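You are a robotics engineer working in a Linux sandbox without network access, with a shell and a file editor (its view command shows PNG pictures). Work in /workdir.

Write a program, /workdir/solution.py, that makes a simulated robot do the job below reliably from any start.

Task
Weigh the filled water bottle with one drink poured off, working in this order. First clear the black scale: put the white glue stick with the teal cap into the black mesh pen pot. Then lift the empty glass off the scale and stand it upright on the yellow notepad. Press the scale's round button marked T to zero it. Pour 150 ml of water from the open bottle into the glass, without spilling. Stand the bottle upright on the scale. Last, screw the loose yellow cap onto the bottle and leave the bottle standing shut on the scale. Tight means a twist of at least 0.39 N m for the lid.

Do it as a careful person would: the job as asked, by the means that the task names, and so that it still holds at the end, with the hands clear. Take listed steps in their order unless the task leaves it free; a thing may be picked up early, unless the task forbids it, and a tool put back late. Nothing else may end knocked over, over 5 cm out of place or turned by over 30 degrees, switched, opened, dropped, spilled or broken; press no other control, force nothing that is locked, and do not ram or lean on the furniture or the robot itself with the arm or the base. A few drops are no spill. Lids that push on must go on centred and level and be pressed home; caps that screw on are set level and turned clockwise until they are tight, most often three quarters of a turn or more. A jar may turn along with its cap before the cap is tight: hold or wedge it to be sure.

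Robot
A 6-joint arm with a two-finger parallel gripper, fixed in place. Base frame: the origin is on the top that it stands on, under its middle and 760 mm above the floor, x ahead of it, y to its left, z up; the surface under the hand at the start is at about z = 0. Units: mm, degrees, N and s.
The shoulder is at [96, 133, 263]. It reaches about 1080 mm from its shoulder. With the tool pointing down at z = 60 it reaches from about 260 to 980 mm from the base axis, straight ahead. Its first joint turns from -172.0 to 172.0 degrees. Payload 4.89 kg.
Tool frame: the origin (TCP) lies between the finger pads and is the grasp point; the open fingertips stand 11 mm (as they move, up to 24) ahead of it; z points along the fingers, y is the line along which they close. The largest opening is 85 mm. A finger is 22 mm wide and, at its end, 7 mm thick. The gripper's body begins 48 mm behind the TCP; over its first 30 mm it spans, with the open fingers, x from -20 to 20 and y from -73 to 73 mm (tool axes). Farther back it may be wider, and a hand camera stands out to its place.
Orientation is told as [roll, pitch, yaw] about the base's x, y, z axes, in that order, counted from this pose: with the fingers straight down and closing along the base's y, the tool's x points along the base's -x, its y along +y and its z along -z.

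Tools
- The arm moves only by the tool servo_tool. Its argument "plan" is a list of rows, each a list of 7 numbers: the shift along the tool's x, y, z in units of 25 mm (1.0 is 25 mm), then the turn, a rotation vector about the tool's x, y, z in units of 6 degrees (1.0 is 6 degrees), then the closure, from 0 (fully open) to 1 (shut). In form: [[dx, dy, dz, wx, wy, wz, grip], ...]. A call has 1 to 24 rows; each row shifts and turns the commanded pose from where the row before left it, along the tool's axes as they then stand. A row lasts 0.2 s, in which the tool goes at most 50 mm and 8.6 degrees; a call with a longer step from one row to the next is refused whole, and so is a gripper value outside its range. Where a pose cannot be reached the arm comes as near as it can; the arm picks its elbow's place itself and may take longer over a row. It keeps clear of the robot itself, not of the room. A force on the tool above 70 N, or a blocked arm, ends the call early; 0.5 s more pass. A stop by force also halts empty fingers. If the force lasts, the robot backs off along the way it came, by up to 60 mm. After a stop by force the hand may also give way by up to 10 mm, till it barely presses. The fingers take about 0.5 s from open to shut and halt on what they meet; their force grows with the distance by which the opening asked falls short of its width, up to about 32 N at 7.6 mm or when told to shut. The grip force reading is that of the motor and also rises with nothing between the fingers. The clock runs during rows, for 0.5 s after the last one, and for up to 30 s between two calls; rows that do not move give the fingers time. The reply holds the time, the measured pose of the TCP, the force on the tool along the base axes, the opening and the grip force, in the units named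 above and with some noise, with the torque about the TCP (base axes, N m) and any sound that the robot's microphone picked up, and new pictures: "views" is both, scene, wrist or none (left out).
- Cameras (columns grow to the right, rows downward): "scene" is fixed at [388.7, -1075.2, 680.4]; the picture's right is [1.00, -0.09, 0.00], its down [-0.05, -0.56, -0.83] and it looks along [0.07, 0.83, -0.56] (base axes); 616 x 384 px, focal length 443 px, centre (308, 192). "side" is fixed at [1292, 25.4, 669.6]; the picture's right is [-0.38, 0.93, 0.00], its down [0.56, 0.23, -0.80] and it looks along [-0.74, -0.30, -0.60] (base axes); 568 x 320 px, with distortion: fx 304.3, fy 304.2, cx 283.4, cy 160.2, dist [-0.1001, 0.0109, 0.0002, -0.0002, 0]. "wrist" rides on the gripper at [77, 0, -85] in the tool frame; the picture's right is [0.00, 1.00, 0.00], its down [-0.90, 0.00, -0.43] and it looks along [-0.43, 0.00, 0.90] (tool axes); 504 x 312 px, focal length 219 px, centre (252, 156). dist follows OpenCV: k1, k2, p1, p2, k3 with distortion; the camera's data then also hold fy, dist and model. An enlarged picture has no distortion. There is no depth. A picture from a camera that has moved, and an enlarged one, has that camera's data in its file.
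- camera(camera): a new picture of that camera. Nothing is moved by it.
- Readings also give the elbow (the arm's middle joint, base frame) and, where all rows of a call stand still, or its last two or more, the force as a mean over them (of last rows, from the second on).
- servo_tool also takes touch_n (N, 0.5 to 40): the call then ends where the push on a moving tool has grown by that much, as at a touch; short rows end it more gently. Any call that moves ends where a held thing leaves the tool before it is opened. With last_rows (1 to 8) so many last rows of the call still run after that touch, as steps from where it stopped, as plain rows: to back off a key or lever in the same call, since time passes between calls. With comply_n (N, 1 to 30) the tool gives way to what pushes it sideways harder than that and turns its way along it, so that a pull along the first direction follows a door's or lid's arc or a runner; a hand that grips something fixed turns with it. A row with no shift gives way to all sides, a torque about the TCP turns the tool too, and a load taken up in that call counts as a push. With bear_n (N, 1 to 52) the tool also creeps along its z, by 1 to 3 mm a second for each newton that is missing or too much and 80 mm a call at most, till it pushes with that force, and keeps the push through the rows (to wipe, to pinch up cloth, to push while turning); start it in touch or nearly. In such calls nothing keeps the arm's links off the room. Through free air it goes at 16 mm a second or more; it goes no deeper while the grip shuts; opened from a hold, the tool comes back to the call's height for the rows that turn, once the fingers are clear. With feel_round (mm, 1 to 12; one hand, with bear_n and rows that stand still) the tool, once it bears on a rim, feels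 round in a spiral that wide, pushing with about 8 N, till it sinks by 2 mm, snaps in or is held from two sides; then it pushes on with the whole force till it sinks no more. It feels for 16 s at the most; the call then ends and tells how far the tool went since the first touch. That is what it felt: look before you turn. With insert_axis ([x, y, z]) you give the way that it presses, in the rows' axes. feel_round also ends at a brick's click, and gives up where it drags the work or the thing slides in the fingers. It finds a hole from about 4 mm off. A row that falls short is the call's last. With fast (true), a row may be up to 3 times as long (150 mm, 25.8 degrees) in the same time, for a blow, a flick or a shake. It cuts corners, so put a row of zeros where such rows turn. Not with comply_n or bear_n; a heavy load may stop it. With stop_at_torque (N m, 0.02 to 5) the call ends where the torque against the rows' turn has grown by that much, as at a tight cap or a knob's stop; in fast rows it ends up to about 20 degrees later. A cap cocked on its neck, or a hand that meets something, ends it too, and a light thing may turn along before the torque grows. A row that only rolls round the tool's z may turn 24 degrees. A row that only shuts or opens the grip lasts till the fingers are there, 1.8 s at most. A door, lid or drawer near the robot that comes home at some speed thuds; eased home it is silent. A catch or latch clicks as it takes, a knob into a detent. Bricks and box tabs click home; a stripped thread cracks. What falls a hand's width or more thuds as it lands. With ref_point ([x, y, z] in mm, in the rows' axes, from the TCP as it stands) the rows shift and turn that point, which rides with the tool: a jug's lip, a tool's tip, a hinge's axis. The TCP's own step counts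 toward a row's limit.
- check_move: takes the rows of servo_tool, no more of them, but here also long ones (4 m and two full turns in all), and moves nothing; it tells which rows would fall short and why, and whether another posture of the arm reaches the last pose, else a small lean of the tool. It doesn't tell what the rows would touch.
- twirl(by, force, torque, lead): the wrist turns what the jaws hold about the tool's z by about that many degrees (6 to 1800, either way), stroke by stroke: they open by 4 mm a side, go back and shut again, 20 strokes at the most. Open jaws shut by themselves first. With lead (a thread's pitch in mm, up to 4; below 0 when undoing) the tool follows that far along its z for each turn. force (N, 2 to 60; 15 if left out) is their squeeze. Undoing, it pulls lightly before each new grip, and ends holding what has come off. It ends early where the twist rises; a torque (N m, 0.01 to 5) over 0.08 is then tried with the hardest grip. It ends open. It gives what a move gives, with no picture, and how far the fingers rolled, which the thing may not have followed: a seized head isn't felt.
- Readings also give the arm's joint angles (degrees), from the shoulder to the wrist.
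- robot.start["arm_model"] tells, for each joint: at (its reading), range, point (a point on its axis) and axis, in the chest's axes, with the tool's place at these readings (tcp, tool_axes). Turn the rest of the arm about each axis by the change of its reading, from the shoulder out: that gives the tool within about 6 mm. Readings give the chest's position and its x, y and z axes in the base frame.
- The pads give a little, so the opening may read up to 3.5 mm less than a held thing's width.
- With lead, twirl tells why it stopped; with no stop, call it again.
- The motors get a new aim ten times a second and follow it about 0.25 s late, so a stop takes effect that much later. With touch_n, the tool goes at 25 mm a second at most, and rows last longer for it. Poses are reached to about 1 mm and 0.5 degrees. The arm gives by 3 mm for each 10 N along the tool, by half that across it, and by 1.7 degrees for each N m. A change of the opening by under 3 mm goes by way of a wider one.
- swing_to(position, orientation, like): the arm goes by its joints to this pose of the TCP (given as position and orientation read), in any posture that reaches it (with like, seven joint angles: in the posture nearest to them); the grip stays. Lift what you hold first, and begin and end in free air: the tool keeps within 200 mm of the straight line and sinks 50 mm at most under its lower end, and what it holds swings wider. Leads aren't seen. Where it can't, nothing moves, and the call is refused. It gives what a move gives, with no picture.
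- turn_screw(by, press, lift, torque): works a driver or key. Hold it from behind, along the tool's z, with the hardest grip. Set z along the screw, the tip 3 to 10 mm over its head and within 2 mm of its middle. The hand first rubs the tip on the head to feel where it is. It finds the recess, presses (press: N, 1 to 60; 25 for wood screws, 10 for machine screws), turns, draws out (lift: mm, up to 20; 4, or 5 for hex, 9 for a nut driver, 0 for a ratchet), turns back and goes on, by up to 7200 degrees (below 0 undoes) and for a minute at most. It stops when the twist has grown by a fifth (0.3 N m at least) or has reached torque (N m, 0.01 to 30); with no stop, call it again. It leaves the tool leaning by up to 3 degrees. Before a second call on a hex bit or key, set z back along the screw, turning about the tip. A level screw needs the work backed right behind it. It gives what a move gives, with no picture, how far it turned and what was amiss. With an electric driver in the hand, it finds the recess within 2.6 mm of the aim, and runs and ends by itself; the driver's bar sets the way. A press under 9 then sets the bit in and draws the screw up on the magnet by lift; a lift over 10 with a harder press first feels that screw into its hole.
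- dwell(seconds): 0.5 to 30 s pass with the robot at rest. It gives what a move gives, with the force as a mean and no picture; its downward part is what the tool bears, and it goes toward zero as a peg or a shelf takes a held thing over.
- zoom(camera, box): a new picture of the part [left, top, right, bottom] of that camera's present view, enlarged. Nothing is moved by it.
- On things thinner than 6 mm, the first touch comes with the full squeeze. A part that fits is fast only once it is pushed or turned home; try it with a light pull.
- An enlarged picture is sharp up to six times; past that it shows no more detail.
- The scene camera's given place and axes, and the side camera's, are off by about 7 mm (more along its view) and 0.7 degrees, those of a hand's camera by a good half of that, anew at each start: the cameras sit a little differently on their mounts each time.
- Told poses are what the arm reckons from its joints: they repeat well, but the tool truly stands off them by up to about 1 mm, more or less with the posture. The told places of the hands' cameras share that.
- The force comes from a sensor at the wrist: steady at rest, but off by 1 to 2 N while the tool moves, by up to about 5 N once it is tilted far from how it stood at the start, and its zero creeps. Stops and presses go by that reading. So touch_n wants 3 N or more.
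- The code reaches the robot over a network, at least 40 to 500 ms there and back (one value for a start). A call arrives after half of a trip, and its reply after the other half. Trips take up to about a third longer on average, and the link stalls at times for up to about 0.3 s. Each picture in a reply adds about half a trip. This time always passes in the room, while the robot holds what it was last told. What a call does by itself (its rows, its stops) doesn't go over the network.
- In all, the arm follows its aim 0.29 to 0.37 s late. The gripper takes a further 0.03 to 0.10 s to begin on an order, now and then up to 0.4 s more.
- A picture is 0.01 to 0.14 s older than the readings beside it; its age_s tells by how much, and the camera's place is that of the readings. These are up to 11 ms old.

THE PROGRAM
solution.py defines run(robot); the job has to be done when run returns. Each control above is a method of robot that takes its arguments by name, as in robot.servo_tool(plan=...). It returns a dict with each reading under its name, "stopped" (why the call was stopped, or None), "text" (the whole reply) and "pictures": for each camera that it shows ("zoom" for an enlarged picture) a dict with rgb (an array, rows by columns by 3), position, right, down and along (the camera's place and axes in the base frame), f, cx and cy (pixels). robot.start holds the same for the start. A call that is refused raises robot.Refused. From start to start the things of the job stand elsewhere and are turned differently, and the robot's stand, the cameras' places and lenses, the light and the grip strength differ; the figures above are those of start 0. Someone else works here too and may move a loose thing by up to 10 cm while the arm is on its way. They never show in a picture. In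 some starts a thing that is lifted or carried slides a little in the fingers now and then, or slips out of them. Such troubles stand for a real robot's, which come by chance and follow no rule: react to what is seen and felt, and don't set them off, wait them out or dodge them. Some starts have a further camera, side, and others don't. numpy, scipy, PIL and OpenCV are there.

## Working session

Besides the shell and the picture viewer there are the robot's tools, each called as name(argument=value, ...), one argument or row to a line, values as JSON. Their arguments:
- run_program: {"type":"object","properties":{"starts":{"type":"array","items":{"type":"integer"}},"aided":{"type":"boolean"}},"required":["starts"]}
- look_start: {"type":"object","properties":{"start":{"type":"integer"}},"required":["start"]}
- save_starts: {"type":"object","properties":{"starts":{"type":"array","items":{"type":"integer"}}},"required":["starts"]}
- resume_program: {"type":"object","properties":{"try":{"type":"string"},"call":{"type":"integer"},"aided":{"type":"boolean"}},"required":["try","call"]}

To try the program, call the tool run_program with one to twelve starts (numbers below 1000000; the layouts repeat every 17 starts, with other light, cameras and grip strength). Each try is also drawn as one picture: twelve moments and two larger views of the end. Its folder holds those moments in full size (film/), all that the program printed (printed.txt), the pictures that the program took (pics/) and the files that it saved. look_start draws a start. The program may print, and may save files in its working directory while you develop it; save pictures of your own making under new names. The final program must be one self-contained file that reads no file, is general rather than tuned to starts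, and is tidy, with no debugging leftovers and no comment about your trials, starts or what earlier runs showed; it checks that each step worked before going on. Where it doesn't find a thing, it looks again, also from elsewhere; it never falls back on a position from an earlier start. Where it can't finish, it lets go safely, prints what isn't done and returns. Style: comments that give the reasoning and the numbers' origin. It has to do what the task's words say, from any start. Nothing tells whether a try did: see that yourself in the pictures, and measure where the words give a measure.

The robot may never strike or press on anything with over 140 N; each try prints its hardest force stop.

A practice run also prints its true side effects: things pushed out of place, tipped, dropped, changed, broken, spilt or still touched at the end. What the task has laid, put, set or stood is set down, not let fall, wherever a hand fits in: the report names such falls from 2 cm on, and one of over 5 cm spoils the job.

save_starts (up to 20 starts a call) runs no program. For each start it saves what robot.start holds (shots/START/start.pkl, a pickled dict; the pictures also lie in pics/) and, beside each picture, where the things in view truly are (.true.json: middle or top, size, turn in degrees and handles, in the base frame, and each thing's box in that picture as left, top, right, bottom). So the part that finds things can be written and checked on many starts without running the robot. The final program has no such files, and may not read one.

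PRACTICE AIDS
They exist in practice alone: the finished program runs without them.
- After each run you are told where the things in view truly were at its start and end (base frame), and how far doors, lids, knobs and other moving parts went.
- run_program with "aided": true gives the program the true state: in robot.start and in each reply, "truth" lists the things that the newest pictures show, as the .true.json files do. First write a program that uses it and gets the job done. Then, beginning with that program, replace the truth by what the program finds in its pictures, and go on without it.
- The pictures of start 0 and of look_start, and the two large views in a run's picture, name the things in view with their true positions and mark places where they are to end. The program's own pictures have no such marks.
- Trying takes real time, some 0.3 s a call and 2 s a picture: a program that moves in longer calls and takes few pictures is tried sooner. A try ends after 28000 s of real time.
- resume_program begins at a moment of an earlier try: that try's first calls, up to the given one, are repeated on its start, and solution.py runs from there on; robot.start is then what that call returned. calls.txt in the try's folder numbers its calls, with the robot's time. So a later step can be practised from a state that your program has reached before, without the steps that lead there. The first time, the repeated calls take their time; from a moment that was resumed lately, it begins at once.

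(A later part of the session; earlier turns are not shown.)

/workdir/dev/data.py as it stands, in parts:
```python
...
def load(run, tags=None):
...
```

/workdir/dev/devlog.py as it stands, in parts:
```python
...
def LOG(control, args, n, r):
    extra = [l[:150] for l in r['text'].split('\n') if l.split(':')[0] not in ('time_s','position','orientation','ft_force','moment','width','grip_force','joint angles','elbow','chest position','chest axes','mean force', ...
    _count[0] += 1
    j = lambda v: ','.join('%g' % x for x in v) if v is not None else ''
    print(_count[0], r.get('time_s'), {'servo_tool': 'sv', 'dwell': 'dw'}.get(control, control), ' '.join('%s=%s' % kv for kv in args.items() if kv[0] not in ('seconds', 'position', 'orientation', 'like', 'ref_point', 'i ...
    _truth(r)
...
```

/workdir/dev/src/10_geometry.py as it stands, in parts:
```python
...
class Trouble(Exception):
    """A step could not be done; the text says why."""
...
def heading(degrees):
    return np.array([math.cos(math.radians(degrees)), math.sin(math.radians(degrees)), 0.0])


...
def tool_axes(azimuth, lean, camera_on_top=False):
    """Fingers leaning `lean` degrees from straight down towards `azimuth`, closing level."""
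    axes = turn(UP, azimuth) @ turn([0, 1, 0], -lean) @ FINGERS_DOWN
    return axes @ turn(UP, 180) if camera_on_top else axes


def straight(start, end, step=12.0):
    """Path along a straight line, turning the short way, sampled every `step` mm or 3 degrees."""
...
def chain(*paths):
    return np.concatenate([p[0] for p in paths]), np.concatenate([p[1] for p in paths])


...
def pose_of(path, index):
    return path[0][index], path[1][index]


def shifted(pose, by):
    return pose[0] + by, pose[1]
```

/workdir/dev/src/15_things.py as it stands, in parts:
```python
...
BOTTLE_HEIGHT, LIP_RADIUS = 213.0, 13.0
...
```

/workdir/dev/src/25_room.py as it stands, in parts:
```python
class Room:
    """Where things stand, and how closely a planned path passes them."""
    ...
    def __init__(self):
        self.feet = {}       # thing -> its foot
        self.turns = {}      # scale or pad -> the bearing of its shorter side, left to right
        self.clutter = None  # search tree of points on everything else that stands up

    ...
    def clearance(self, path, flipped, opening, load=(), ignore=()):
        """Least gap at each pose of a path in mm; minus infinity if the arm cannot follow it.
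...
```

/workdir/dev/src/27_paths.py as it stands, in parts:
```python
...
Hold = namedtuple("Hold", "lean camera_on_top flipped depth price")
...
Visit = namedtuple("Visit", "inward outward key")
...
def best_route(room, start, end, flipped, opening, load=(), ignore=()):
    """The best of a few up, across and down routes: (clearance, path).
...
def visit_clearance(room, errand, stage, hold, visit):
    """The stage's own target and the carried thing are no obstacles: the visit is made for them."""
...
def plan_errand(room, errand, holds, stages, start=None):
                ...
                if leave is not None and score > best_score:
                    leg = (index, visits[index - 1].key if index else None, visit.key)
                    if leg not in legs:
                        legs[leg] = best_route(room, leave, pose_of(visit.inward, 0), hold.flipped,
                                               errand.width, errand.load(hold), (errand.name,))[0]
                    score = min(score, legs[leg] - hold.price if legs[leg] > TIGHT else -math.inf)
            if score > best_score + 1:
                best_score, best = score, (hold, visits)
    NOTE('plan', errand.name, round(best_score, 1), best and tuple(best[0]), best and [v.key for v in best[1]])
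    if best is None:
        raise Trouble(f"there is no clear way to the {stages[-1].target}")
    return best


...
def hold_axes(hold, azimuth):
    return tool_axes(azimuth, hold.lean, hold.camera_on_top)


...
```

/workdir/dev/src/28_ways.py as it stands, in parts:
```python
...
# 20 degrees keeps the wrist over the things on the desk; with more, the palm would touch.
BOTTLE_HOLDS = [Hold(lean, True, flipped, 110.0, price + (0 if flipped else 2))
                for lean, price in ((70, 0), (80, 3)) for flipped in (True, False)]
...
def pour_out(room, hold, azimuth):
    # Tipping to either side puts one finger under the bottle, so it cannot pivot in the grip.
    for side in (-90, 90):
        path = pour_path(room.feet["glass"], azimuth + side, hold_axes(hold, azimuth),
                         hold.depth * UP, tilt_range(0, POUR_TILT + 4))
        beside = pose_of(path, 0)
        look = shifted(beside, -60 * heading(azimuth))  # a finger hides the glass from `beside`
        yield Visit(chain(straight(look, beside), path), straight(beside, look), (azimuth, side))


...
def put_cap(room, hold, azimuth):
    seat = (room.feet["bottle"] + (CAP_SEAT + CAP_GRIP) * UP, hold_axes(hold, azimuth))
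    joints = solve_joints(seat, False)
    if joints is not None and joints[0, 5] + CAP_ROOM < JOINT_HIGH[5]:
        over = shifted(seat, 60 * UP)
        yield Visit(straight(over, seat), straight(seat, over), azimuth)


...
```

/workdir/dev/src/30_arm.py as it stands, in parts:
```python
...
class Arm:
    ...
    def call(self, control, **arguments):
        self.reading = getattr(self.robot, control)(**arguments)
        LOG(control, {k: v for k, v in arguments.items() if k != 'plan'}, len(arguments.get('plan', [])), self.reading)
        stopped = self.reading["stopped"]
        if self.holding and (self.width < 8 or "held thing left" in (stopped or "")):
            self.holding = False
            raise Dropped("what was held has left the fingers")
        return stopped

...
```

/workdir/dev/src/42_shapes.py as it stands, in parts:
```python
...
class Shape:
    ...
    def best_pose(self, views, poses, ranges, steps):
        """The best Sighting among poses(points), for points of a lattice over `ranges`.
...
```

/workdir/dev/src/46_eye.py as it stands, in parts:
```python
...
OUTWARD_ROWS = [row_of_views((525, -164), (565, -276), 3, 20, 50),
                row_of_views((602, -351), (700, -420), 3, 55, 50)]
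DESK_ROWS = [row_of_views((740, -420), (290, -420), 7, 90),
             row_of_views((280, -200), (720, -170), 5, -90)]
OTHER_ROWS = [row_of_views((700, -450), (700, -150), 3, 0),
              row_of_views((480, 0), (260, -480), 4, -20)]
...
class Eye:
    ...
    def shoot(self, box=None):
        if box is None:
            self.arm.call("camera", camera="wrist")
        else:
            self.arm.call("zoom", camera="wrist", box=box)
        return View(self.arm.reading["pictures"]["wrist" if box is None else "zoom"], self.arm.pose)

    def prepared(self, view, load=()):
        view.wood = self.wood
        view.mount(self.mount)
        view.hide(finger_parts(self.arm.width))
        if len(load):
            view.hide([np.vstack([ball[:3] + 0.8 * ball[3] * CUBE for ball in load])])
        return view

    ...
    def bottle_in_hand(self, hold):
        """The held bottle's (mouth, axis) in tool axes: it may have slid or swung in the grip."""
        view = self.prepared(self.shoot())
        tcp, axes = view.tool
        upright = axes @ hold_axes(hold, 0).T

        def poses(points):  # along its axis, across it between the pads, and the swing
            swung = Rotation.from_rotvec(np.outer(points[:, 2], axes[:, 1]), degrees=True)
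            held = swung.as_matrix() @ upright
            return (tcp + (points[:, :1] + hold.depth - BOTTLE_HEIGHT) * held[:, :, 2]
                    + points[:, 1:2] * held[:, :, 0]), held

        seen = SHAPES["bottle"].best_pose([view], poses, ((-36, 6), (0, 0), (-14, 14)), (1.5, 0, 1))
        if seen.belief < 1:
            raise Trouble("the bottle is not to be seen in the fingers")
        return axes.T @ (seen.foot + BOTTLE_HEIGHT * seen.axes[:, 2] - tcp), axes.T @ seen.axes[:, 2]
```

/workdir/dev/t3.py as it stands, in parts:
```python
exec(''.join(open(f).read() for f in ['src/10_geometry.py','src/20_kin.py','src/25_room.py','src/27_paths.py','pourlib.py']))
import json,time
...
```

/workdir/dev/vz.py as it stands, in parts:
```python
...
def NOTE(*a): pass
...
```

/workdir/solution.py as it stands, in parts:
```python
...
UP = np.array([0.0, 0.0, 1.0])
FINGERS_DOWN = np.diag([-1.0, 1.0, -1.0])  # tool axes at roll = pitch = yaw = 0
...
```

View /workdir/start0/pics/000_scene.png

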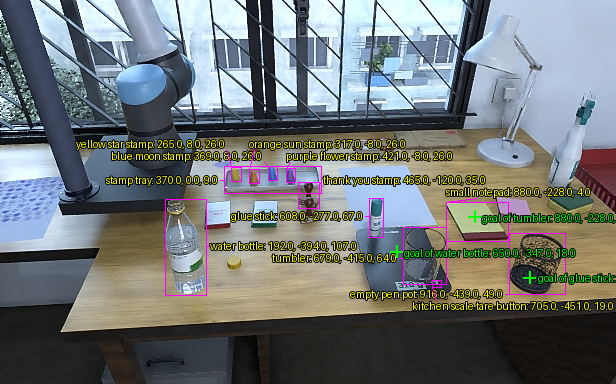

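```bash
cd /workdir; ls runs/013_start8; grep -v picture runs/013_start8/log.txt | tail -75 | cut -c1-230
```

```text
calls.txt
film
film.png
log.txt
pics
printed.txt
shots.pkl
solution.py
144 219.1 sv  7 p 952.2,-227.5,148 o 0.5,70.1,160.1 F 0.9,0.5,-1.5 M -0.03,0.2,-0.13 w 58.3 31.8
#   moved water bottle [1007.0, -247.0, 139.0] -> [950.0, -227.0, 138.0] tilt 5 yaw 55.0
#     glass in tool [-68.1, 94.1, 88.9] tilt 0 yaw 128.0 
# route 34.8 top 260
146 224.6 sv  21 p 650.4,-347.3,165.7 o -0.6,69.8,139.5 F 0.3,1.5,-0.4 M 0.06,0.26,-0.17 w 58.3 31.6
#   moved water bottle [950.0, -227.0, 138.0] -> [649.0, -346.0, 156.0] tilt 5 yaw 35.0
#     scale in tool [-143.2, 14.4, 64.5] tilt 0 yaw 0.0 
149 227.0 sv  4 p 650.2,-347.8,150.7 o 0,70.2,140.1 F 0.3,1.4,-0.2 M 0.08,0.3,-0.15 w 58.3 32.0
#   moved water bottle [649.0, -346.0, 156.0] -> [649.0, -346.0, 141.0] tilt 5 yaw 35.0
#     scale in tool [-129.6, 13.3, 58.2] tilt 0 yaw 0.0 
151 229.8 sv touch_n=3.5 9 p 650.4,-347.1,135.8 o 0,70.2,140.2 F 0.3,1.4,2.1 M 0.08,0.3,-0.17 w 58.3 31.7 | stopped in row 8: the force on the tool changed by as much as was asked; the commanded pose now lies on the row's line, as
#   moved water bottle [649.0, -346.0, 141.0] -> [649.0, -346.0, 126.0] tilt 5 yaw 35.0
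# touch 14.8
152 231.1 dw   p 650.2,-346.5,135.7 o 0.4,70.4,140.6 F 0.67,0.6,2.54 M -0.03,0.28,-0.12 w 58.3 32.6
#     scale in tool [-115.5, 14.0, 53.5] tilt 0 yaw 0.0 
154 232.8 sv  1 p 650.2,-346.5,135.8 o -0.2,70,139.9 F 0.53,0.98,2.53 M 0.06,0.27,-0.14 w 84.7 0.2
#   moved water bottle [649.0, -345.0, 126.0] -> [656.0, -352.0, 125.0] tilt 0 yaw 35.0
155 237.8 sv  21 p 588.1,-295.3,280.5 o -0.2,69.9,139.9 F -0.1,1.4,2.3 M 0.08,0.26,-0.15 w 85.3 0.0
#     bottle in tool [-115.6, 0.1, 136.5] tilt 0 yaw 35.0 
#     bottle in tool [-115.6, 0.1, 136.5] tilt 0 yaw 35.0 
# STEP screw_cap
# plan cap 32.9 (0, False, False, 0, 0) [-80, 110]
159 240.8 sv  1 p 588.1,-295.3,280.4 o -0.2,70,139.9 F 0.38,1.35,2.09 M 0.05,0.25,-0.18 w 51.9 0.0
# route 35.0 top 544
160 243.6 sv  10 p 590.1,-209.1,543.2 o -65.1,84.9,119.5 F 0,0.8,1.2 M -0.09,0.16,-0.16 w 51.9 0.1
161 245.7 swing_to   p 487.3,-33.4,561.2 o -117.1,85,117.7 F -1.3,0.1,0.1 M -0.05,-0.01,-0.2 w 51.9 0.1
# route 35.0 top 561
162 250.7 sv  21 p 279.6,-341.5,136.9 o -0.1,0.1,-79.7 F 0.1,-0.1,0.1 M 0.02,0.02,-0.01 w 51.9 0.1
#     cap in tool [1.2, 0.9, 129.9] tilt 0 yaw 0.0 
165 253.8 sv  7 p 280.6,-341.1,60.6 o -0.1,0,-80.2 F -0.1,0,0.1 M -0.01,0,0 w 51.9 0.0
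#     cap in tool [1.2, -0.3, 53.6] tilt 0 yaw 0.0 
167 257.3 sv touch_n=5 11 p 280.1,-340.4,25.3 o -0.1,0,-80.2 F 0.2,-0.2,0.3 M 0.03,0.02,-0.01 w 51.9 0.1
168 258.6 sv  1 p 280.1,-340.4,25.3 o -0.1,0,-79.8 F 0.2,-0.3,0.55 M 0.06,0.02,0 w 31.3 33.7
#     cap in tool [0.4, 0.0, 18.3] tilt 0 yaw 0.0 
170 261.5 sv  8 p 279.7,-339.2,64.9 o -0.1,0,-80.3 F -0.2,-0.1,-0.7 M 0.01,-0.02,-0.03 w 31.3 33.9
#   moved lid [280.0, -340.0, 7.0] -> [280.0, -339.0, 47.0] tilt 0 yaw 0.0
171 262.8 dw   p 279.7,-339.2,64.8 o -0.1,0,-80.3 F -0.19,-0.02,-0.62 M -0.01,-0.02,-0.03 w 31.3 33.7
#     cap in tool [0.1, 0.4, 18.8] tilt 0 yaw 0.0 
# route 32.8 top 310
173 267.9 sv  18 p 365.4,-367.5,228.8 o 0,-0.3,-31.6 F -0.6,0.1,0 M -0.04,-0.08,-0.01 w 31.3 33.8
#   moved lid [280.0, -339.0, 46.0] -> [365.0, -367.0, 210.0] tilt 0 yaw 48.0
174 272.4 sv  18 p 505.5,-379.7,269.1 o 0,0.1,39 F -0.1,0,-0.4 M -0.01,-0.01,0 w 31.3 34.5
#   moved lid [365.0, -367.0, 210.0] -> [505.0, -380.0, 251.0] tilt 0 yaw 119.0
175 276.8 sv  18 p 655.8,-351.6,310.5 o -0.3,-0.1,109.8 F -0.8,-0.1,-0.2 M 0,-0.12,-0.02 w 31.3 33.8
#   moved lid [505.0, -380.0, 251.0] -> [656.0, -352.0, 292.0] tilt 0 yaw -170.0
#     bottle in tool [0.8, 0.9, 185.5] tilt 0 yaw 35.0 
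178 279.9 sv  7 p 655.7,-352,270 o 0.2,0.4,110.3 F -0.2,-0.3,0.3 M 0.05,-0.03,0 w 31.3 33.8
#   moved lid [656.0, -352.0, 292.0] -> [656.0, -353.0, 252.0] tilt 0 yaw -170.0
#     bottle in tool [-0.9, -0.8, 145.0] tilt 0 yaw 35.0 
180 282.3 sv touch_n=3.5 6 p 656,-352.1,257.4 o 0.2,-0.1,109.8 F -0.6,-0.2,0 M 0.03,-0.07,0 w 31.3 33.2
#   moved lid [656.0, -352.0, 252.0] -> [656.0, -352.0, 239.0] tilt 0 yaw -170.0
181 285.1 sv touch_n=3.5 13 p 655.6,-352.1,249.6 o 0.2,-0.1,110 F -0.4,0,0.4 M 0,0.02,0 w 31.3 33.8 | stopped in row 10: the force on the tool changed by as much as was asked; the commanded pose now lies on the row's line, as far 
#   moved lid [656.0, -352.0, 239.0] -> [656.0, -353.0, 231.0] tilt 0 yaw -170.0
# touch -0.6
182 289.1 sv bear_n=10 stop_at_torque=0.3 16 p 656.5,-352.4,248.5 o 0.1,-0.1,14 F -0.3,0.9,8.4 M 0.16,0.09,0.02 w 31.3 33.5
183 293.2 sv bear_n=10 stop_at_torque=0.3 16 p 656.9,-352.3,247.3 o -0.1,-0.1,-81.9 F -0.7,0.8,9.8 M 0.09,0.15,0.02 w 31.3 33.9
184 297.3 sv bear_n=10 stop_at_torque=0.3 16 p 657.2,-352.2,246.6 o 0,0,-177.6 F -0.9,0.3,10.5 M 0.08,0.05,0.08 w 31.3 33.4
185 298.9 sv  1 p 657.2,-352.1,246.6 o 0,0,-177.8 F -0.13,-0.08,0.28 M 0.02,-0.01,-0.01 w 51.9 0.1
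186 301.1 sv  6 p 656,-352.4,264.3 o 0,0,-177.8 F -0.4,0.2,-0.2 M -0.03,-0.05,-0.03 w 52.5 0.0
187 302.4 sv  1 p 655.9,-352.4,264.2 o 0,0,-177.8 F -0.32,0.15,-0.13 M -0.02,-0.03,-0.02 w 21.2 0.1
188 305.0 sv  8 p 655.9,-352.3,264 o 0.1,-0.1,-33.9 F 0,-0.4,-0.6 M 0.06,0,-0.01 w 21.2 0.0
189 306.7 sv touch_n=3.5 4 p 657.1,-351.7,266.8 o 0.1,-0.1,-33.9 F -0.2,-0.2,-0.2 M 0.02,-0.02,-0.02 w 21.2 0.0
190 309.4 sv touch_n=3.5 14 p 657,-351.9,258.6 o 0.1,-0.1,-33.9 F 0.1,-0.4,0.7 M 0.05,0.04,0 w 21.2 0.0 | stopped in row 10: the force on the tool changed by as much as was asked; the commanded pose now lies on the row's line, as 
# touch 0.1
#     cap in tool [-0.8, 0.4, 30.6] tilt 0 yaw -98.0 
192 313.4 sv bear_n=52 14 p 659.1,-353.7,257.7 o 0.2,-0.5,-33.9 F -3.88,2.57,43.42 M 0.28,0.19,0 w 22.9 6.6
193 315.1 sv  4 p 659,-354,257.6 o 0.2,-0.8,-33.8 F -5.1,4.3,59.8 M 0.36,0.2,0.01 w 23.2 8.3
194 316.4 dw   p 659,-354,257.6 o 0.2,-0.8,-33.8 F -5,4.35,59.67 M 0.33,0.19,0 w 23.2 8.2
195 322.1 sv stop_at_torque=0.46 16 p 660.9,-354.5,256.9 o 1.5,-1,-71.3 F 2.6,0.6,57.2 M 0.16,-0.08,0.34 w 24.4 12.1
#   moved water bottle [659.0, -354.0, 125.0] -> [663.0, -355.0, 124.0] tilt 0 yaw -35.0
#   moved lid [660.0, -354.0, 228.0] -> [663.0, -355.0, 228.0] tilt 0 yaw -135.0
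196 324.3 sv  12 p 659,-352.8,265.5 o 0.2,-0.1,-72.2 F -0.5,-0.2,0.3 M 0.03,-0.07,-0.01 w 20.9 0.0 | stopped in row 8: the held thing left the tool; the commanded pose is now the measured one
#     cap in tool [-3.6, 4.0, 37.5] tilt 0 yaw -136.0 
198 328.5 dw   p 658.9,-352.7,265.4 o 0.2,0,-72.1 F -0.25,-0.31,0.09 M 0,-0.01,-0.01 w 20.9 0.0
# END {'stick': ([821.0, -384.0, 53.0], -68.0, 0), 'pot': ([821.0, -384.0, 49.0], -142.0, 0), 'glass': ([976.0, -337.0, 54.0], 128.0, 0), 'pad': ([976.0, -337.0, 4.0], 79.0, 0), 'bottle': ([664.0, -355.0, 125.0], -36.0, 0), 'cap':
```

```bash
cd /workdir; cat dev/t4.py dev/offl.py dev/s18.py dev/summ.py; cat dev/pourlib.py | head -60
```

```text
exec(open('offl.py').read())
import sys
def room_of(s):
    T=truth(s); off=T['kitchen scale pan']-[650,-347,18]
    room=Room(); room.clutter=true_clutter(off); room.turns['scale']=0
    room.feet=dict(bottle=at_height(T['water bottle'],0),pot=at_height(T['empty pen pot'],0),glass=at_height(T['tumbler'],18),stick=at_height(T['glue stick'],18),cap=np.array([280,-340,0])+off,pad=at_height(T['small notepad'],0),scale=np.array([650,-365,0])+off)
    return room
if __name__=='__main__':
  for s in range(17):
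    room=room_of(s); F=room.feet; print(s); t=time.time()
    try:
        plan_errand(room,STICK,STICK.holds,STICK.stages); del F['stick']
        plan_errand(room,GLASS,GLASS.holds,GLASS.stages); F['glass']=at_height(F['pad'],8)
        plan_errand(room,TARE,TARE.holds,TARE.stages)
        plan_errand(room,BOTTLE,BOTTLE.holds,BOTTLE.stages); F['bottle']=room.on_scale(PAN,18)
        plan_errand(room,CAP,CAP.holds,CAP.stages)
    except Trouble as e: print('TROUBLE',e)
    print('   t',round(time.time()-t,1))
import json,time,glob,pickle
def NOTE(*a): print('   #',*a)
def LOG(*a): pass
exec(''.join(open(f).read() for f in sorted(glob.glob('/workdir/dev/src/[12]*.py'))))
def truth(s):
    return {t['name']:np.array(t.get('centre',t.get('top')),float) for c in ('scene','side','wrist') for t in json.load(open(f'/workdir/shots/{s}/pics/000_{c}.true.json'))['things']}
def true_clutter(off):
    lamp=np.array([942,-25,346])+off
    pts=[lamp+np.array([r*math.cos(a),r*math.sin(a),h]) for a in np.arange(0,6.3,.2) for r,h in ((80,-40),(80,0),(60,40),(40,100))]
    for (x,y,r,top) in [(465,-120,25,70),(460,-190,25,70),(1162,-73,45,290)]:
        pts+=[off+[x+r*math.cos(a),y+r*math.sin(a),z] for a in np.arange(0,6.3,.5) for z in np.linspace(20,top,8)]
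    return cKDTree(pts)
from vz import *
import time,sys
for run in RUNS:
    t=time.time(); eye=mkeye()
    B=[mkview(s) for s in load(run,'rowB')]; A=[mkview(s) for s in load(run,'rowA')]
    eye.calibrate(B)
    for v in B+A: prep(eye,v)
    miss=eye.find_all(B+A,['scale','pad','pot']); t1=time.time()-t
    eye.level(B,A); t2=time.time()-t
    out=[]
    for n in SHAPES:
        exp=eye.room.feet.get(n, eye.room.feet['scale'] if n in('stick','glass') else None)
        f=eye.find(n,B+A,exp,150 if n in('stick','glass') else 9); eye.note(n,f); out.append('%s %.1f b%.2f'%(n,apart(f.foot,tpos(A[-1].s,n)),f.belief))
    print(run[-1],miss,np.round(mountvec(eye.mount)-REF[run][:6],2),' | '.join(out),'%.0f %.0f %.0fs'%(t1,t2,time.time()-t),flush=True)
import sys,re,glob
for d in sys.argv[1:]:
    L=open(d+'/log.txt').read().split('\n'); print('==',d)
    held=False; last=None
    for i,l in enumerate(L):
        m=re.match(r'(\d+) [\d.]+ \w+.* w ([\d.]+) ([\d.]+)',l)
        if m: last=l; held=float(m[3])>28 and float(m[2])>10
        if l.startswith('#   moved') and not held: print('   ',l[4:120],'| after',last and last[:60])
        if 'TROUBLE' in l or 'leant' in l or 'blocked' in l or 'thud' in l or 'crack' in l or 'held thing' in l: print('  ',l[:200])
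    print('   touches',[l.split()[-1] for l in L if l.startswith('# touch')],'tilt',[l.split()[-1] for l in L if l.startswith('# tilt')], 'torque' if any('torque grew' in l for l in L) else 'NO TORQUE')
BOTTLE_HEIGHT, LIP_RADIUS, BOTTLE_GRIP = 213.0, 13.0, 100.0
BOTTLE_PROFILE = np.array([(0, 32), (150, 32), (190, 16.5), (198, 16.5), (199, 14), (213, 14)], float)
GLASS_RADIUS, GLASS_HEIGHT = 39.0, 92.0
def bottle_shape(p): return [(p[0], p[1], 33, p[2] + 172), (p[0], p[1], 18, p[2] + 213)]
def upright_load(axes, balls):
    """balls: (height above the TCP, radius)"""
    return np.array([[*(axes.T @ (h * UP)), r] for h, r in balls])
def bottle_load(axes):
    return upright_load(axes, [(h - BOTTLE_GRIP, r) for h, r in ((22, 38), (60, 34), (100, 34), (140, 34), (172, 25), (200, 18))])
def pour_pose(rim, toward, axes, tilt, short=12.0, over=14.0):
    m = heading(toward); R = turn(np.cross(UP, m), tilt)
    s, c = math.sin(math.radians(tilt)), math.cos(math.radians(tilt))
    back = short + (GLASS_RADIUS + 32 + 18 - LIP_RADIUS - short) * np.clip(1 - tilt / 65.0, 0, 1) ** 1.5
    h = np.linspace(0, BOTTLE_HEIGHT, 72); r = np.interp(h, *BOTTLE_PROFILE.T)
    x = -back + (h - BOTTLE_HEIGHT) * s + (r - LIP_RADIUS) * c
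    z = (h - BOTTLE_HEIGHT) * c - (r - LIP_RADIUS) * s
    outside = np.maximum(-GLASS_RADIUS - x, 0)
    floor = np.where(outside < over, rim[2] + np.sqrt(np.maximum(over ** 2 - outside ** 2, 0)), 45.0)
    lip = at_height(rim - back * m, (floor - z).max())
    return lip - R @ (LIP_RADIUS * m + (BOTTLE_HEIGHT - BOTTLE_GRIP) * UP), R @ axes
def pour_path(rim, toward, axes, a, b):
    poses = [pour_pose(rim, toward, axes, t) for t in np.linspace(a, b, int(abs(b - a) / 2) + 2)]
    return np.array([p for p, _ in poses]), np.array([R for _, R in poses])
def side_grasp(foot, az, lean):
    R = tool_axes(az, lean, True); g = (foot + BOTTLE_GRIP * UP, R)
    return shifted(g, -75 * R[:, 2]), g
def plan_bottle(room, foot, rim, pan):
    out = []
    for flipped, lean in itertools.product((True, False), (70, 80)):
        picks, pours, puts = [], [], []
        for az in range(-180, 180, 10):
            R = tool_axes(az, lean, True); load = bottle_load(R)
            for L, f in ((picks, foot), (puts, pan)):
                pre, g = side_grasp(f, az, lean)
                gap = min(room.clearance(through(shifted(pre, 120 * UP), pre, g, shifted(g, 60 * UP)), flipped, 85, (), ('bottle',)), 45)
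                if gap > 0: L.append((gap, az))
            for side in (-90, 90):
                gap = min(room.clearance(pour_path(rim, az + side, R, 0, 92), flipped, 64, load, ('bottle', 'glass')), 45)
                if gap > 0: pours.append((gap, az, side))
        out.append((flipped, lean, sorted(picks)[::-1], sorted(pours)[::-1], sorted(puts)[::-1]))
    return out
```

```bash
cd /workdir; for r in runs/013_start{0,3,4,6}; do awk '/STEP tare/,/STEP pour/' $r/log.txt | grep -v picture | tail -7 | cut -c1-250; done; python3 dev/summ.py runs/013_start{0,2,3,4,5,6,7,8} runs/012_start1 | cut -c1-220; python3 -c "
import json
for t in json.load(open('/workdir/shots/3/pics/000_scene.true.json'))['things']:
    if t['name'] in ('water bottle','tumbler','lid','kitchen scale tare button'): print(t)"
```

```text
128 127.1 sv  7 p 705,-450.6,60.1 o 0.1,0.1,-40 F -0.1,0.2,0.4 M -0.05,-0.03,-0.01 w 0.0 25.8
129 128.7 sv touch_n=5 5 p 705.4,-451.7,52 o -0.4,-0.2,-40 F -0.1,-0.4,-0.2 M 0.06,-0.01,-0.02 w 0.0 26.2
130 131.5 sv touch_n=5 11 p 705.2,-451.6,43.1 o 0.1,0.1,-40 F 0.1,-0.2,1.8 M 0.03,0,-0.01 w 0.0 22.4 | heard: click stopped in row 11: the force on the tool changed by as much as was asked; the commanded pose now lies on the row's line, as far along 
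# touch -1.3
131 134.0 sv  9 p 704.3,-450.7,133.3 o 0.1,0.1,-40 F -0.1,0.1,-0.3 M -0.01,-0.02,-0.03 w 0.0 26.3
#     scale in tool [96.5, 30.5, 124.5] tilt 0 yaw 0.0 
# STEP pour
108 128.2 sv  7 p 704.5,-450.7,58.9 o -0.2,0.2,-39.9 F -0.1,0.1,0.3 M -0.03,-0.01,0.01 w 0.0 32.3
109 130.1 sv touch_n=5 5 p 704.6,-451.6,53 o 0,-0.2,-39.9 F -0.4,0,0.5 M 0,-0.05,0.01 w 0.0 31.9
110 133.4 sv touch_n=5 12 p 705.6,-451.4,41 o 0,-0.2,-39.9 F -0.6,0.6,4 M 0.01,0.04,0 w 0.0 29.7 | heard: click
# touch -inf
111 136.1 sv  9 p 705.3,-450.5,133.2 o 0.2,0.4,-39.9 F 0,0.2,-0.2 M -0.04,0,-0.01 w 0.0 33.0
#     scale in tool [96.4, 29.7, 125.0] tilt 0 yaw 0.0 
# STEP pour
109 165.0 sv  7 p 705.2,-401.3,59.5 o 0.1,0,-40.2 F 0.1,0.4,0 M -0.06,0.02,0.02 w 0.0 28.1
110 167.1 sv touch_n=5 5 p 705.3,-401.3,52.3 o 0.1,-0.1,-40.2 F -0.2,0.8,0.5 M -0.14,-0.04,0 w 0.0 28.0
111 170.4 sv touch_n=5 12 p 705.1,-401.5,43.1 o 0.1,-0.1,-39.7 F 0.1,0.5,2.7 M -0.06,0.03,0.01 w 0.0 24.8 | heard: click stopped in row 12: the force on the tool changed by as much as was asked; the commanded pose now lies on the row's line, as far a
# touch -1.3
112 173.3 sv  9 p 705.5,-400.5,133.9 o -0.4,0.1,-39.7 F 0.1,0.6,-0.6 M -0.1,0.03,-0.02 w 0.0 27.9
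#     scale in tool [97.1, 31.2, 124.9] tilt 0 yaw 0.0 
# STEP pour
108 113.9 sv  7 p 705,-450.9,58.8 o 0.1,0,-20.3 F -0.9,0.3,-0.3 M -0.02,-0.1,0 w 0.0 29.4
109 115.7 sv touch_n=5 5 p 705.2,-450.9,53.2 o 0.1,0,-19.8 F 0.1,0.5,0.6 M -0.06,0.02,0 w 0.0 30.1
110 118.7 sv touch_n=5 12 p 705.2,-450.7,42.8 o 0.1,0,-19.8 F -0.1,0.3,1.4 M -0.04,0.03,0 w 0.0 27.4 | heard: click stopped in row 12: the force on the tool changed by as much as was asked; the commanded pose now lies on the row's line, as far along 
# touch -1.6
111 121.3 sv  9 p 705.3,-450.6,133.6 o -0.3,0,-20.1 F -0.3,0.9,-0.9 M -0.13,-0.04,-0.02 w 0.0 29.2
#     scale in tool [81.3, 62.0, 124.3] tilt 0 yaw 0.0 
# STEP pour
== runs/013_start0
   90 85.6 sv  13 p 880.7,-228.9,160.6 o -0.2,0.1,-20.2 F -0.5,-0.1,-0.3 M 0,-0.07,-0.01 w 0.0 25.5 | stopped in row 13: the held thing left the tool; the commanded pose is now the measured one
    moved tumbler [679.0, -414.0, 92.0] -> [843.0, -277.0, 54.0] tilt 0 yaw -102.0 | after 90 85.6 sv  13 p 880.7,-228.9,160.6 o -0.2,0.1,-20.2 F -0.5,
   # TROUBLE what was held has left the fingers
    moved water bottle [651.0, -348.0, 124.0] -> [655.0, -349.0, 125.0] tilt 0 yaw 104.0 | after 218 298.6 sv stop_at_torque=0.46 16 p 653.7,-349.7,259.1 o 0
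    moved lid [652.0, -348.0, 228.0] -> [655.0, -349.0, 228.0] tilt 0 yaw -135.0 | after 218 298.6 sv stop_at_torque=0.46 16 p 653.7,-349.7,259.1 o 0
   touches ['0.1', '-0.4', '-1.3', '0.8', '4.9', '0.8'] tilt ['85.41'] torque
== runs/013_start2
    moved tumbler [559.0, -374.0, 93.0] -> [795.0, -283.0, 126.0] tilt 1 yaw -157.0 | after 90 117.8 sv  12 p 795.6,-282.8,159.8 o 0.2,0.4,-30.2 F 0,0,-
    moved tumbler [795.0, -283.0, 126.0] -> [795.0, -282.0, 82.0] tilt 0 yaw -157.0 | after 93 121.0 sv  6 p 795.1,-282.1,115.9 o -0.2,0,-30.2 F 0,-0.3,
    moved tumbler [795.0, -282.0, 82.0] -> [795.0, -282.0, 61.0] tilt 0 yaw -157.0 | after 95 124.3 sv touch_n=3.5 9 p 794.8,-281.9,94.8 o -0.2,-0.1,-2
    moved tumbler [795.0, -282.0, 61.0] -> [795.0, -282.0, 54.0] tilt 0 yaw -157.0 | after 96 126.9 sv touch_n=3.5 14 p 794.9,-281.9,87.9 o -0.2,-0.1,-
    moved water bottle [706.0, -351.0, 152.0] -> [599.0, -347.0, 170.0] tilt 0 yaw -111.0 | after 143 230.6 sv  8 p 600.5,-347.2,166.4 o 0.3,70,140 F 0.5,-3.2
    moved water bottle [600.0, -347.0, 169.0] -> [599.0, -347.0, 154.0] tilt 0 yaw -111.0 | after 146 233.4 sv  4 p 599.8,-346.9,150.5 o 0.2,70,140.5 F 0,-3.3
    moved water bottle [599.0, -347.0, 154.0] -> [599.0, -347.0, 132.0] tilt 0 yaw -111.0 | after 148 236.7 sv touch_n=3.5 9 p 600.1,-346.6,129.4 o 0.2,70,140
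    moved water bottle [599.0, -347.0, 132.0] -> [599.0, -347.0, 125.0] tilt 0 yaw -111.0 | after 149 239.3 sv touch_n=3.5 14 p 600,-347.4,121.4 o 0.2,70,140 
    moved water bottle [601.0, -349.0, 125.0] -> [604.0, -350.0, 125.0] tilt 0 yaw -170.0 | after 193 334.3 sv stop_at_torque=0.46 16 p 602.7,-349.8,259 o 1,-
   touches ['2.5', '1.9', '-1.7', '0.4', '-3.3', '0.3'] tilt ['85.38'] torque
== runs/013_start3
   touches ['-0.9', '0.6', '-inf', '0.0', '5.5', '-0.8'] tilt ['85.31'] torque
== runs/013_start4
   touches ['0.1', '0.3', '-1.3', '0.2', '6.8', '0.6'] tilt ['85.38'] torque
== runs/013_start5
    moved glue stick [619.0, -375.0, 67.0] -> [618.0, -374.0, 101.0] tilt 1 yaw -166.0 | after 61 69.7 sv  7 p 620,-382.8,153.1 o -0.3,45.6,-80.3 F -0.1,-1
    moved glue stick [619.0, -374.0, 100.0] -> [847.0, -263.0, 145.0] tilt 1 yaw 139.0 | after 64 75.5 sv  15 p 840.9,-270,197.7 o -0.2,45.5,-135.3 F 0.1,-
    moved glue stick [847.0, -263.0, 145.0] -> [923.0, -262.0, 185.0] tilt 0 yaw 84.0 | after 65 79.5 sv  15 p 914.3,-260.9,238.1 o -0.3,45.1,169.7 F 0.5,
    moved glue stick [1052.0, -285.0, 82.0] -> [1051.0, -284.0, 60.0] tilt 0 yaw 84.0 | after 70 88.2 sv touch_n=3.5 9 p 1042.9,-282.6,113.1 o 0.3,44.9,17
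    moved glue stick [1051.0, -284.0, 60.0] -> [1052.0, -285.0, 53.0] tilt 0 yaw 84.0 | after 71 91.2 sv touch_n=3.5 13 p 1043.7,-283.8,105.1 o -0.4,45.1,
    moved tumbler [624.0, -254.0, 64.0] -> [624.0, -255.0, 92.0] tilt 0 yaw -36.0 | after 89 119.3 sv  7 p 623.7,-254.7,124.6 o -0.1,-15,-90.1 F -0.4,
    moved tumbler [624.0, -255.0, 92.0] -> [731.0, -191.0, 111.0] tilt 0 yaw 14.0 | after 92 124.9 sv  14 p 730.5,-191.1,143.5 o 0,-15,-39.9 F 0.6,0.6
    moved tumbler [731.0, -191.0, 111.0] -> [799.0, -90.0, 128.0] tilt 0 yaw 64.0 | after 93 128.7 sv  14 p 798.3,-90,160.9 o 0,-15.1,9.8 F -0.2,-0.3,
    moved tumbler [799.0, -90.0, 128.0] -> [826.0, -84.0, 84.0] tilt 0 yaw 64.0 | after 96 131.9 sv  7 p 825.2,-84.4,116.3 o 0,-15.1,10.2 F 0.2,-0.8
    moved tumbler [825.0, -85.0, 61.0] -> [826.0, -85.0, 54.0] tilt 0 yaw 64.0 | after 99 137.9 sv touch_n=3.5 13 p 825.1,-85,86.7 o 0,-15.1,9.8 F 
    moved water bottle [445.0, -310.0, 107.0] -> [444.0, -308.0, 150.0] tilt 0 yaw -27.0 | after 125 182.1 sv  8 p 444.8,-308.8,147.1 o 0.1,69.9,-50 F 0.5,-1
    moved water bottle [444.0, -308.0, 149.0] -> [731.0, -143.0, 150.0] tilt 0 yaw -66.0 | after 128 187.8 sv  15 p 730.3,-144.3,147.3 o -0.3,69.9,-90 F -0.2
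    moved water bottle [731.0, -143.0, 150.0] -> [722.0, -84.0, 154.0] tilt 27 yaw -69.0 | after 131 192.5 sv  14 p 720.5,-85.2,151.3 o -56.8,56.8,-142 F 1,-
    moved water bottle [722.0, -84.0, 154.0] -> [709.0, -84.0, 111.0] tilt 70 yaw -81.0 | after 132 196.4 sv  14 p 706.6,-85.1,110.6 o -82.7,18.5,-158.5 F 0
    moved water bottle [706.0, -84.0, 117.0] -> [706.0, -83.0, 125.0] tilt 84 yaw -87.0 | after 134 204.4 sv  15 p 703.4,-84.6,124.7 o -87.8,5.6,-159.7 F 0.
    moved water bottle [706.0, -84.0, 126.0] -> [717.0, -83.0, 144.0] tilt 43 yaw -73.0 | after 142 226.8 sv  14 p 715.6,-84.6,141.9 o -69.9,43.8,-152.2 F 0
    moved water bottle [717.0, -83.0, 144.0] -> [731.0, -84.0, 151.0] tilt 0 yaw -67.0 | after 143 230.6 sv  14 p 730.9,-85.1,148.2 o -0.4,69.9,-90.1 F 0.2
    moved water bottle [731.0, -84.0, 151.0] -> [731.0, -143.0, 150.0] tilt 0 yaw -67.0 | after 144 233.0 sv  7 p 730.8,-144.7,147.9 o -0.3,69.9,-90.1 F 1.1
    moved water bottle [731.0, -143.0, 150.0] -> [600.0, -296.0, 168.0] tilt 0 yaw -67.0 | after 146 236.5 sv  10 p 599.4,-296.9,165.2 o 0.6,70.3,-89.6 F 0.8
    moved water bottle [600.0, -295.0, 167.0] -> [601.0, -295.0, 153.0] tilt 1 yaw -67.0 | after 149 239.4 sv  5 p 600.4,-296.8,150.5 o -0.2,69.8,-90.3 F 0.5
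    moved water bottle [601.0, -295.0, 153.0] -> [600.0, -295.0, 132.0] tilt 0 yaw -67.0 | after 151 242.7 sv touch_n=3.5 9 p 599.8,-296.8,128.8 o 0.3,70.1,-
    moved water bottle [600.0, -295.0, 132.0] -> [600.0, -296.0, 125.0] tilt 0 yaw -67.0 | after 152 245.3 sv touch_n=3.5 13 p 599.7,-297.3,121.9 o 0.3,70.3,
    moved lid [230.0, -290.0, 7.0] -> [230.0, -290.0, 47.0] tilt 0 yaw 0.0 | after 169 272.4 sv  8 p 230.3,-290,65.8 o -0.2,0.1,-79.8 F 0.3,0.8
    moved lid [230.0, -290.0, 47.0] -> [312.0, -321.0, 209.0] tilt 0 yaw 48.0 | after 172 278.8 sv  18 p 312.1,-320.7,228.3 o -0.2,-0.2,-31.7 F 0.
    moved lid [312.0, -321.0, 209.0] -> [452.0, -331.0, 250.0] tilt 0 yaw 119.0 | after 173 283.4 sv  18 p 451.7,-330.9,269.4 o -0.1,0,39.5 F 0.6,0.
    moved lid [452.0, -331.0, 250.0] -> [600.0, -296.0, 290.0] tilt 0 yaw -170.0 | after 174 288.0 sv  18 p 600.2,-295.4,309.2 o 0.1,0.1,109.9 F 0.3,
    moved lid [600.0, -296.0, 290.0] -> [600.0, -297.0, 252.0] tilt 0 yaw -170.0 | after 177 291.3 sv  7 p 599.7,-296.4,270.7 o 0.1,0.1,110.4 F -0.3,
    moved lid [601.0, -295.0, 239.0] -> [601.0, -296.0, 231.0] tilt 0 yaw -171.0 | after 180 296.9 sv touch_n=3.5 14 p 600.2,-296.3,250.2 o 0.2,0,109
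    moved water bottle [603.0, -298.0, 124.0] -> [606.0, -298.0, 125.0] tilt 0 yaw -124.0 | after 194 335.3 sv stop_at_torque=0.46 16 p 604.5,-298.2,258.4 o 0
   touches ['-0.0', '0.7', '-1.9', '0.9', '0.0', '0.2'] tilt ['85.28'] torque
== runs/013_start6
   175 244.5 sv  18 p 499.3,-377.4,268.3 o 0.1,0.1,38 F 0,0.8,0.9 M -0.1,0.01,0 w 0.0 30.1 | heard: thud stopped in row 18: the held thing left the tool; the commanded pose is now the measured one
    moved lid [365.0, -367.0, 210.0] -> [392.0, -451.0, 7.0] tilt 180 yaw 160.0 | after 175 244.5 sv  18 p 499.3,-377.4,268.3 o 0.1,0.1,38 F 0,0.8,0
   # TROUBLE what was held has left the fingers
   touches ['0.6', '0.9', '-1.6', '1.3', '6.6', '4.8'] tilt ['85.25'] NO TORQUE
== runs/013_start7
    moved water bottle [653.0, -349.0, 125.0] -> [656.0, -349.0, 125.0] tilt 0 yaw 126.0 | after 198 364.3 sv stop_at_torque=0.46 16 p 654.4,-347.9,258.7 o 0
   touches ['0.3', '0.2', '-1.8', '0.8', '-0.8', '0.1'] tilt ['85.38'] torque
== runs/013_start8
    moved water bottle [649.0, -345.0, 126.0] -> [656.0, -352.0, 125.0] tilt 0 yaw 35.0 | after 154 232.8 sv  1 p 650.2,-346.5,135.8 o -0.2,70,139.9 F 0.53,
    moved water bottle [659.0, -354.0, 125.0] -> [663.0, -355.0, 124.0] tilt 0 yaw -35.0 | after 195 322.1 sv stop_at_torque=0.46 16 p 660.9,-354.5,256.9 o 1
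    moved lid [660.0, -354.0, 228.0] -> [663.0, -355.0, 228.0] tilt 0 yaw -135.0 | after 195 322.1 sv stop_at_torque=0.46 16 p 660.9,-354.5,256.9 o 1
   196 324.3 sv  12 p 659,-352.8,265.5 o 0.2,-0.1,-72.2 F -0.5,-0.2,0.3 M 0.03,-0.07,-0.01 w 20.9 0.0 | stopped in row 8: the held thing left the tool; the commanded pose is now the measured one
   touches ['0.0', '0.2', '-2.0', '14.8', '-0.6', '0.1'] tilt ['85.54'] NO TORQUE
== runs/012_start1
    moved water bottle [653.0, -350.0, 125.0] -> [657.0, -350.0, 125.0] tilt 0 yaw 131.0 | after 197 322.5 sv stop_at_torque=0.46 16 p 656.3,-350.5,258.6 o 0
   touches ['-0.2', '0.6', '-1.8', '0.6', '-0.6', '0.3'] tilt ['85.29'] torque
{'name': 'tumbler', 'centre': [622.0, -353.0, 64.0], 'size': [80.0, 78.0, 92.0], 'yaw': 97.0, 'tilt': 0, 'foot_top_z': [18.0, 110.0], 'box': [359, 200, 395, 249]}
{'name': 'kitchen scale tare button', 'centre': [705.0, -451.0, 19.0], 'handles': [[705.0, -451.0, 21.0]], 'moves': 'slides', 'axis': [0.0, 0.0, -1.0], 'now': -0.0, 'shut_open': [0.0, 2.0], 'box': [415, 263, 423, 270]}
{'name': 'water bottle', 'centre': [174.0, -397.0, 107.0], 'size': [64.0, 64.0, 213.0], 'yaw': 89.0, 'tilt': 0, 'foot_top_z': [0.0, 213.0], 'box': [162, 209, 202, 287]}
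```

```bash
cd /workdir/dev; cp -r src src_old3; python3 - <<'EOF'
import re
def sub(f, a, b, n=1):
    s=open(f).read(); assert s.count(a)>=1,(f,a); open(f,'w').write(s.replace(a,b) if n==0 else s.replace(a,b,n))
sub('src/27_paths.py',"    NOTE('plan', errand.name, round(best_score, 1), best and tuple(best[0]), best and [v.key for v in best[1]])\n","")
sub('src/30_arm.py',"""        self.reading = getattr(self.robot, control)(**arguments)
        LOG(control, {k: v for k, v in arguments.items() if k != 'plan'}, len(arguments.get('plan', [])), self.reading)
""","""        try:
            self.reading = {**self.reading, **getattr(self.robot, control)(**arguments)}
        except self.robot.Refused as reason:
            raise Trouble(f"the robot refused {control}: {reason}") from None
""")
sub('src/25_room.py',"self.turns = {}      # scale or pad -> the bearing of its shorter side, left to right","self.turns = {}      # thing -> its bearing; of scale and pad, that of the shorter side")
sub('src/28_ways.py',"Hold(lean, True, flipped, 110.0,","Hold(lean, True, flipped, 95.0,")
sub('src/28_ways.py',"""        look = shifted(beside, -60 * heading(azimuth))  # a finger hides the glass from `beside`
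        yield Visit(chain(straight(look, beside), path), straight(beside, look), (azimuth, side))
""","""        # From `beside` a finger hides the glass.
        look = shifted(beside, 20 * UP - 90 * heading(azimuth) - 35 * heading(azimuth + side))
        yield Visit(chain(straight(look, beside), path), straight(beside, look), (azimuth, side))
""")
sub('src/28_ways.py',"over = shifted(seat, 60 * UP)","over = shifted(seat, 70 * UP)")
sub('src/46_eye.py','''        """The held bottle's (mouth, axis) in tool axes: it may have slid or swung in the grip."""
        view = self.prepared(self.shoot())
        tcp, axes = view.tool
        upright = axes @ hold_axes(hold, 0).T

        def poses(points):  # along its axis, across it between the pads, and the swing
            swung = Rotation.from_rotvec(np.outer(points[:, 2], axes[:, 1]), degrees=True)
            held = swung.as_matrix() @ upright
            return (tcp + (points[:, :1] + hold.depth - BOTTLE_HEIGHT) * held[:, :, 2]
                    + points[:, 1:2] * held[:, :, 0]), held

        seen = SHAPES["bottle"].best_pose([view], poses, ((-36, 6), (0, 0), (-14, 14)), (1.5, 0, 1))
        if seen.belief < 1:
            raise Trouble("the bottle is not to be seen in the fingers")
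        return axes.T @ (seen.foot + BOTTLE_HEIGHT * seen.axes[:, 2] - tcp), axes.T @ seen.axes[:, 2]
''','''        """The hold as it is now: the bottle may have slid down or swung between the pads."""
        view = self.prepared(self.shoot())
        tcp, axes = view.tool

        def poses(points):  # the hold's depth and lean
            held = np.array([axes @ tool_axes(0, lean, True).T for lean in points[:, 1]])
            return tcp + (points[:, :1] - BOTTLE_HEIGHT) * held[:, :, 2], held

        seen = SHAPES["bottle"].best_pose(
            [view], poses, ((hold.depth - 36, hold.depth + 6), (hold.lean - 14, hold.lean + 14)),
            (1.5, 1))
        if seen.belief < 1:
            raise Trouble("the bottle's collar is not to be seen over the fingers")
        return hold._replace(depth=BOTTLE_HEIGHT - np.linalg.norm(seen.foot - tcp),
                             lean=math.degrees(math.acos(-axes[:, 2] @ seen.axes[:, 2])))
''')
EOF
cat > offl.py <<'EOF'
import json,time,glob,pickle
exec(''.join(open(f).read() for f in sorted(glob.glob('/workdir/dev/src/[1234]*.py'))))
_pe=plan_errand
def plan_errand(room,errand,holds,stages,start=None):
    hold,visits=_pe(room,errand,holds,stages,start)
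    gaps=[round(visit_clearance(room,errand,s,hold,v)) for s,v in zip(stages,visits)]
    legs=[best_route(room,pose_of(a.outward,-1),pose_of(b.inward,0),hold.flipped,errand.width,errand.load(hold),(errand.name,)) for a,b in zip(visits,visits[1:])]
    print('   #',errand.name,tuple(hold)[:4],[v.key for v in visits],gaps,[(round(g),round(p[0][:,2].max())) for g,p in legs])
    return hold,visits
def truth(s):
    return {t['name']:np.array(t.get('centre',t.get('top')),float) for c in ('scene','side','wrist') for t in json.load(open(f'/workdir/shots/{s}/pics/000_{c}.true.json'))['things']}
def true_clutter(off):
    lamp=np.array([942,-25,346])+off
    pts=[lamp+np.array([r*math.cos(a),r*math.sin(a),h]) for a in np.arange(0,6.3,.2) for r,h in ((80,-40),(80,0),(60,40),(40,100))]
    for (x,y,r,top) in [(465,-120,25,70),(460,-190,25,70),(1162,-73,45,290)]:
        pts+=[off+[x+r*math.cos(a),y+r*math.sin(a),z] for a in np.arange(0,6.3,.5) for z in np.linspace(20,top,8)]
    return cKDTree(pts)
EOF
time python3 t4.py 2>&1 | grep -E "bottle|TROUBLE|   t " | paste - - | cut -c1-170
cat > t7.py <<'EOF'
exec(open('offl.py').read())
for off in ([0,0,0],[-50,0,0],[0,50,0],[-50,50,0]):
    room=Room(); room.clutter=true_clutter(np.array(off,float))
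    here=(np.array([458.3,31.3,422.9]),FINGERS_DOWN)
    out=[]
    for row in [DESK_ROWS[0]]+OUTWARD_ROWS+[DESK_ROWS[1]]+OTHER_ROWS:
        for p in row:
            blind=Room(); g,path=best_route(blind,here,p,False,85)
            out.append('X' if path is None else '%d/%d'%(g,room.clearance(path,False,85).min())); here=p
        out.append('|')
    print(off,*out)
EOF
python3 t7.py
```

```text
   # bottle (70, True, True, 95.0) [-110, (-30, 90), -40] [54, 60, 87] [(35, 183), (35, 183)]	   t 0.9
   # bottle (70, True, True, 95.0) [-80, (-10, 90), -40] [37, 68, 87] [(35, 183), (35, 183)]	   t 0.8
   # bottle (70, True, True, 95.0) [-90, (-20, 90), -40] [32, 83, 87] [(35, 183), (35, 183)]	   t 1.0
   # bottle (70, True, True, 95.0) [-110, (-10, 90), -40] [57, 83, 87] [(35, 183), (35, 183)]	   t 1.5
   # bottle (70, True, False, 95.0) [100, (80, -90), 80] [44, 83, 111] [(35, 200), (35, 183)]	   t 0.9
   # bottle (70, True, True, 95.0) [-70, (0, 90), -40] [36, 83, 74] [(35, 183), (35, 183)]	   t 0.8
   # bottle (70, True, True, 95.0) [-80, (10, 90), -40] [32, 45, 87] [(35, 183), (35, 183)]	   t 0.8
   # bottle (70, True, True, 95.0) [-80, (-20, 90), -40] [39, 52, 87] [(35, 183), (35, 183)]	   t 1.9
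   # bottle (70, True, True, 95.0) [-60, (-10, -90), -40] [89, 42, 87] [(34, 260), (35, 260)]	   t 1.0
   # bottle (70, True, False, 95.0) [130, (90, -90), 90] [81, 83, 111] [(35, 183), (35, 183)]	   t 1.1
   # bottle (80, True, True, 95.0) [-80, (-10, -90), -40] [23, 35, 59] [(26, 200), (27, 260)]	   t 1.7
   # bottle (70, True, True, 95.0) [-70, (-30, -90), -40] [55, 53, 87] [(34, 183), (33, 183)]	   t 0.9
   # bottle (70, True, True, 95.0) [-70, (-10, 90), -40] [78, 46, 87] [(35, 183), (35, 183)]	   t 0.8
   # bottle (70, True, True, 95.0) [-100, (-20, 90), -40] [74, 63, 87] [(35, 183), (35, 183)]	   t 1.1
   # bottle (70, True, True, 95.0) [-60, (0, 90), -40] [35, 83, 74] [(35, 183), (35, 183)]	   t 0.8
   # bottle (70, True, False, 95.0) [120, (50, -90), 70] [67, 42, 74] [(35, 260), (35, 183)]	   t 2.0
   # bottle (70, True, True, 95.0) [-60, (0, -90), -40] [80, 38, 87] [(35, 183), (34, 183)]	   t 1.3
[0, 0, 0] 12/12 35/133 35/122 35/95 35/91 35/71 35/44 | 35/37 35/37 35/72 | 35/94 35/121 35/161 | -18/-18 -18/-18 29/29 35/82 35/124 | X X 35/115 | 35/40 35/37 35/37 35/67 |
[-50, 0, 0] 12/12 35/133 35/122 35/95 35/91 35/71 35/44 | 35/37 35/37 35/72 | 35/94 35/121 35/161 | -18/-18 -18/-18 29/29 35/82 35/124 | X X 35/76 | 35/40 35/37 35/37 35/67 |
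[0, 50, 0] 12/12 35/133 35/122 35/95 35/91 35/71 35/44 | 35/37 35/37 35/72 | 35/94 35/121 35/161 | -18/-18 -18/-18 29/29 35/82 35/124 | X X 35/115 | 35/40 35/37 35/37 35/67 |
[-50, 50, 0] 12/12 35/133 35/122 35/95 35/91 35/71 35/44 | 35/37 35/37 35/72 | 35/94 35/121 35/161 | -18/-18 -18/-18 29/29 35/82 35/124 | X X 35/115 | 35/40 35/37 35/37 35/67 |
real	0m19.546s
user	0m19.610s
sys	0m0.058s
```

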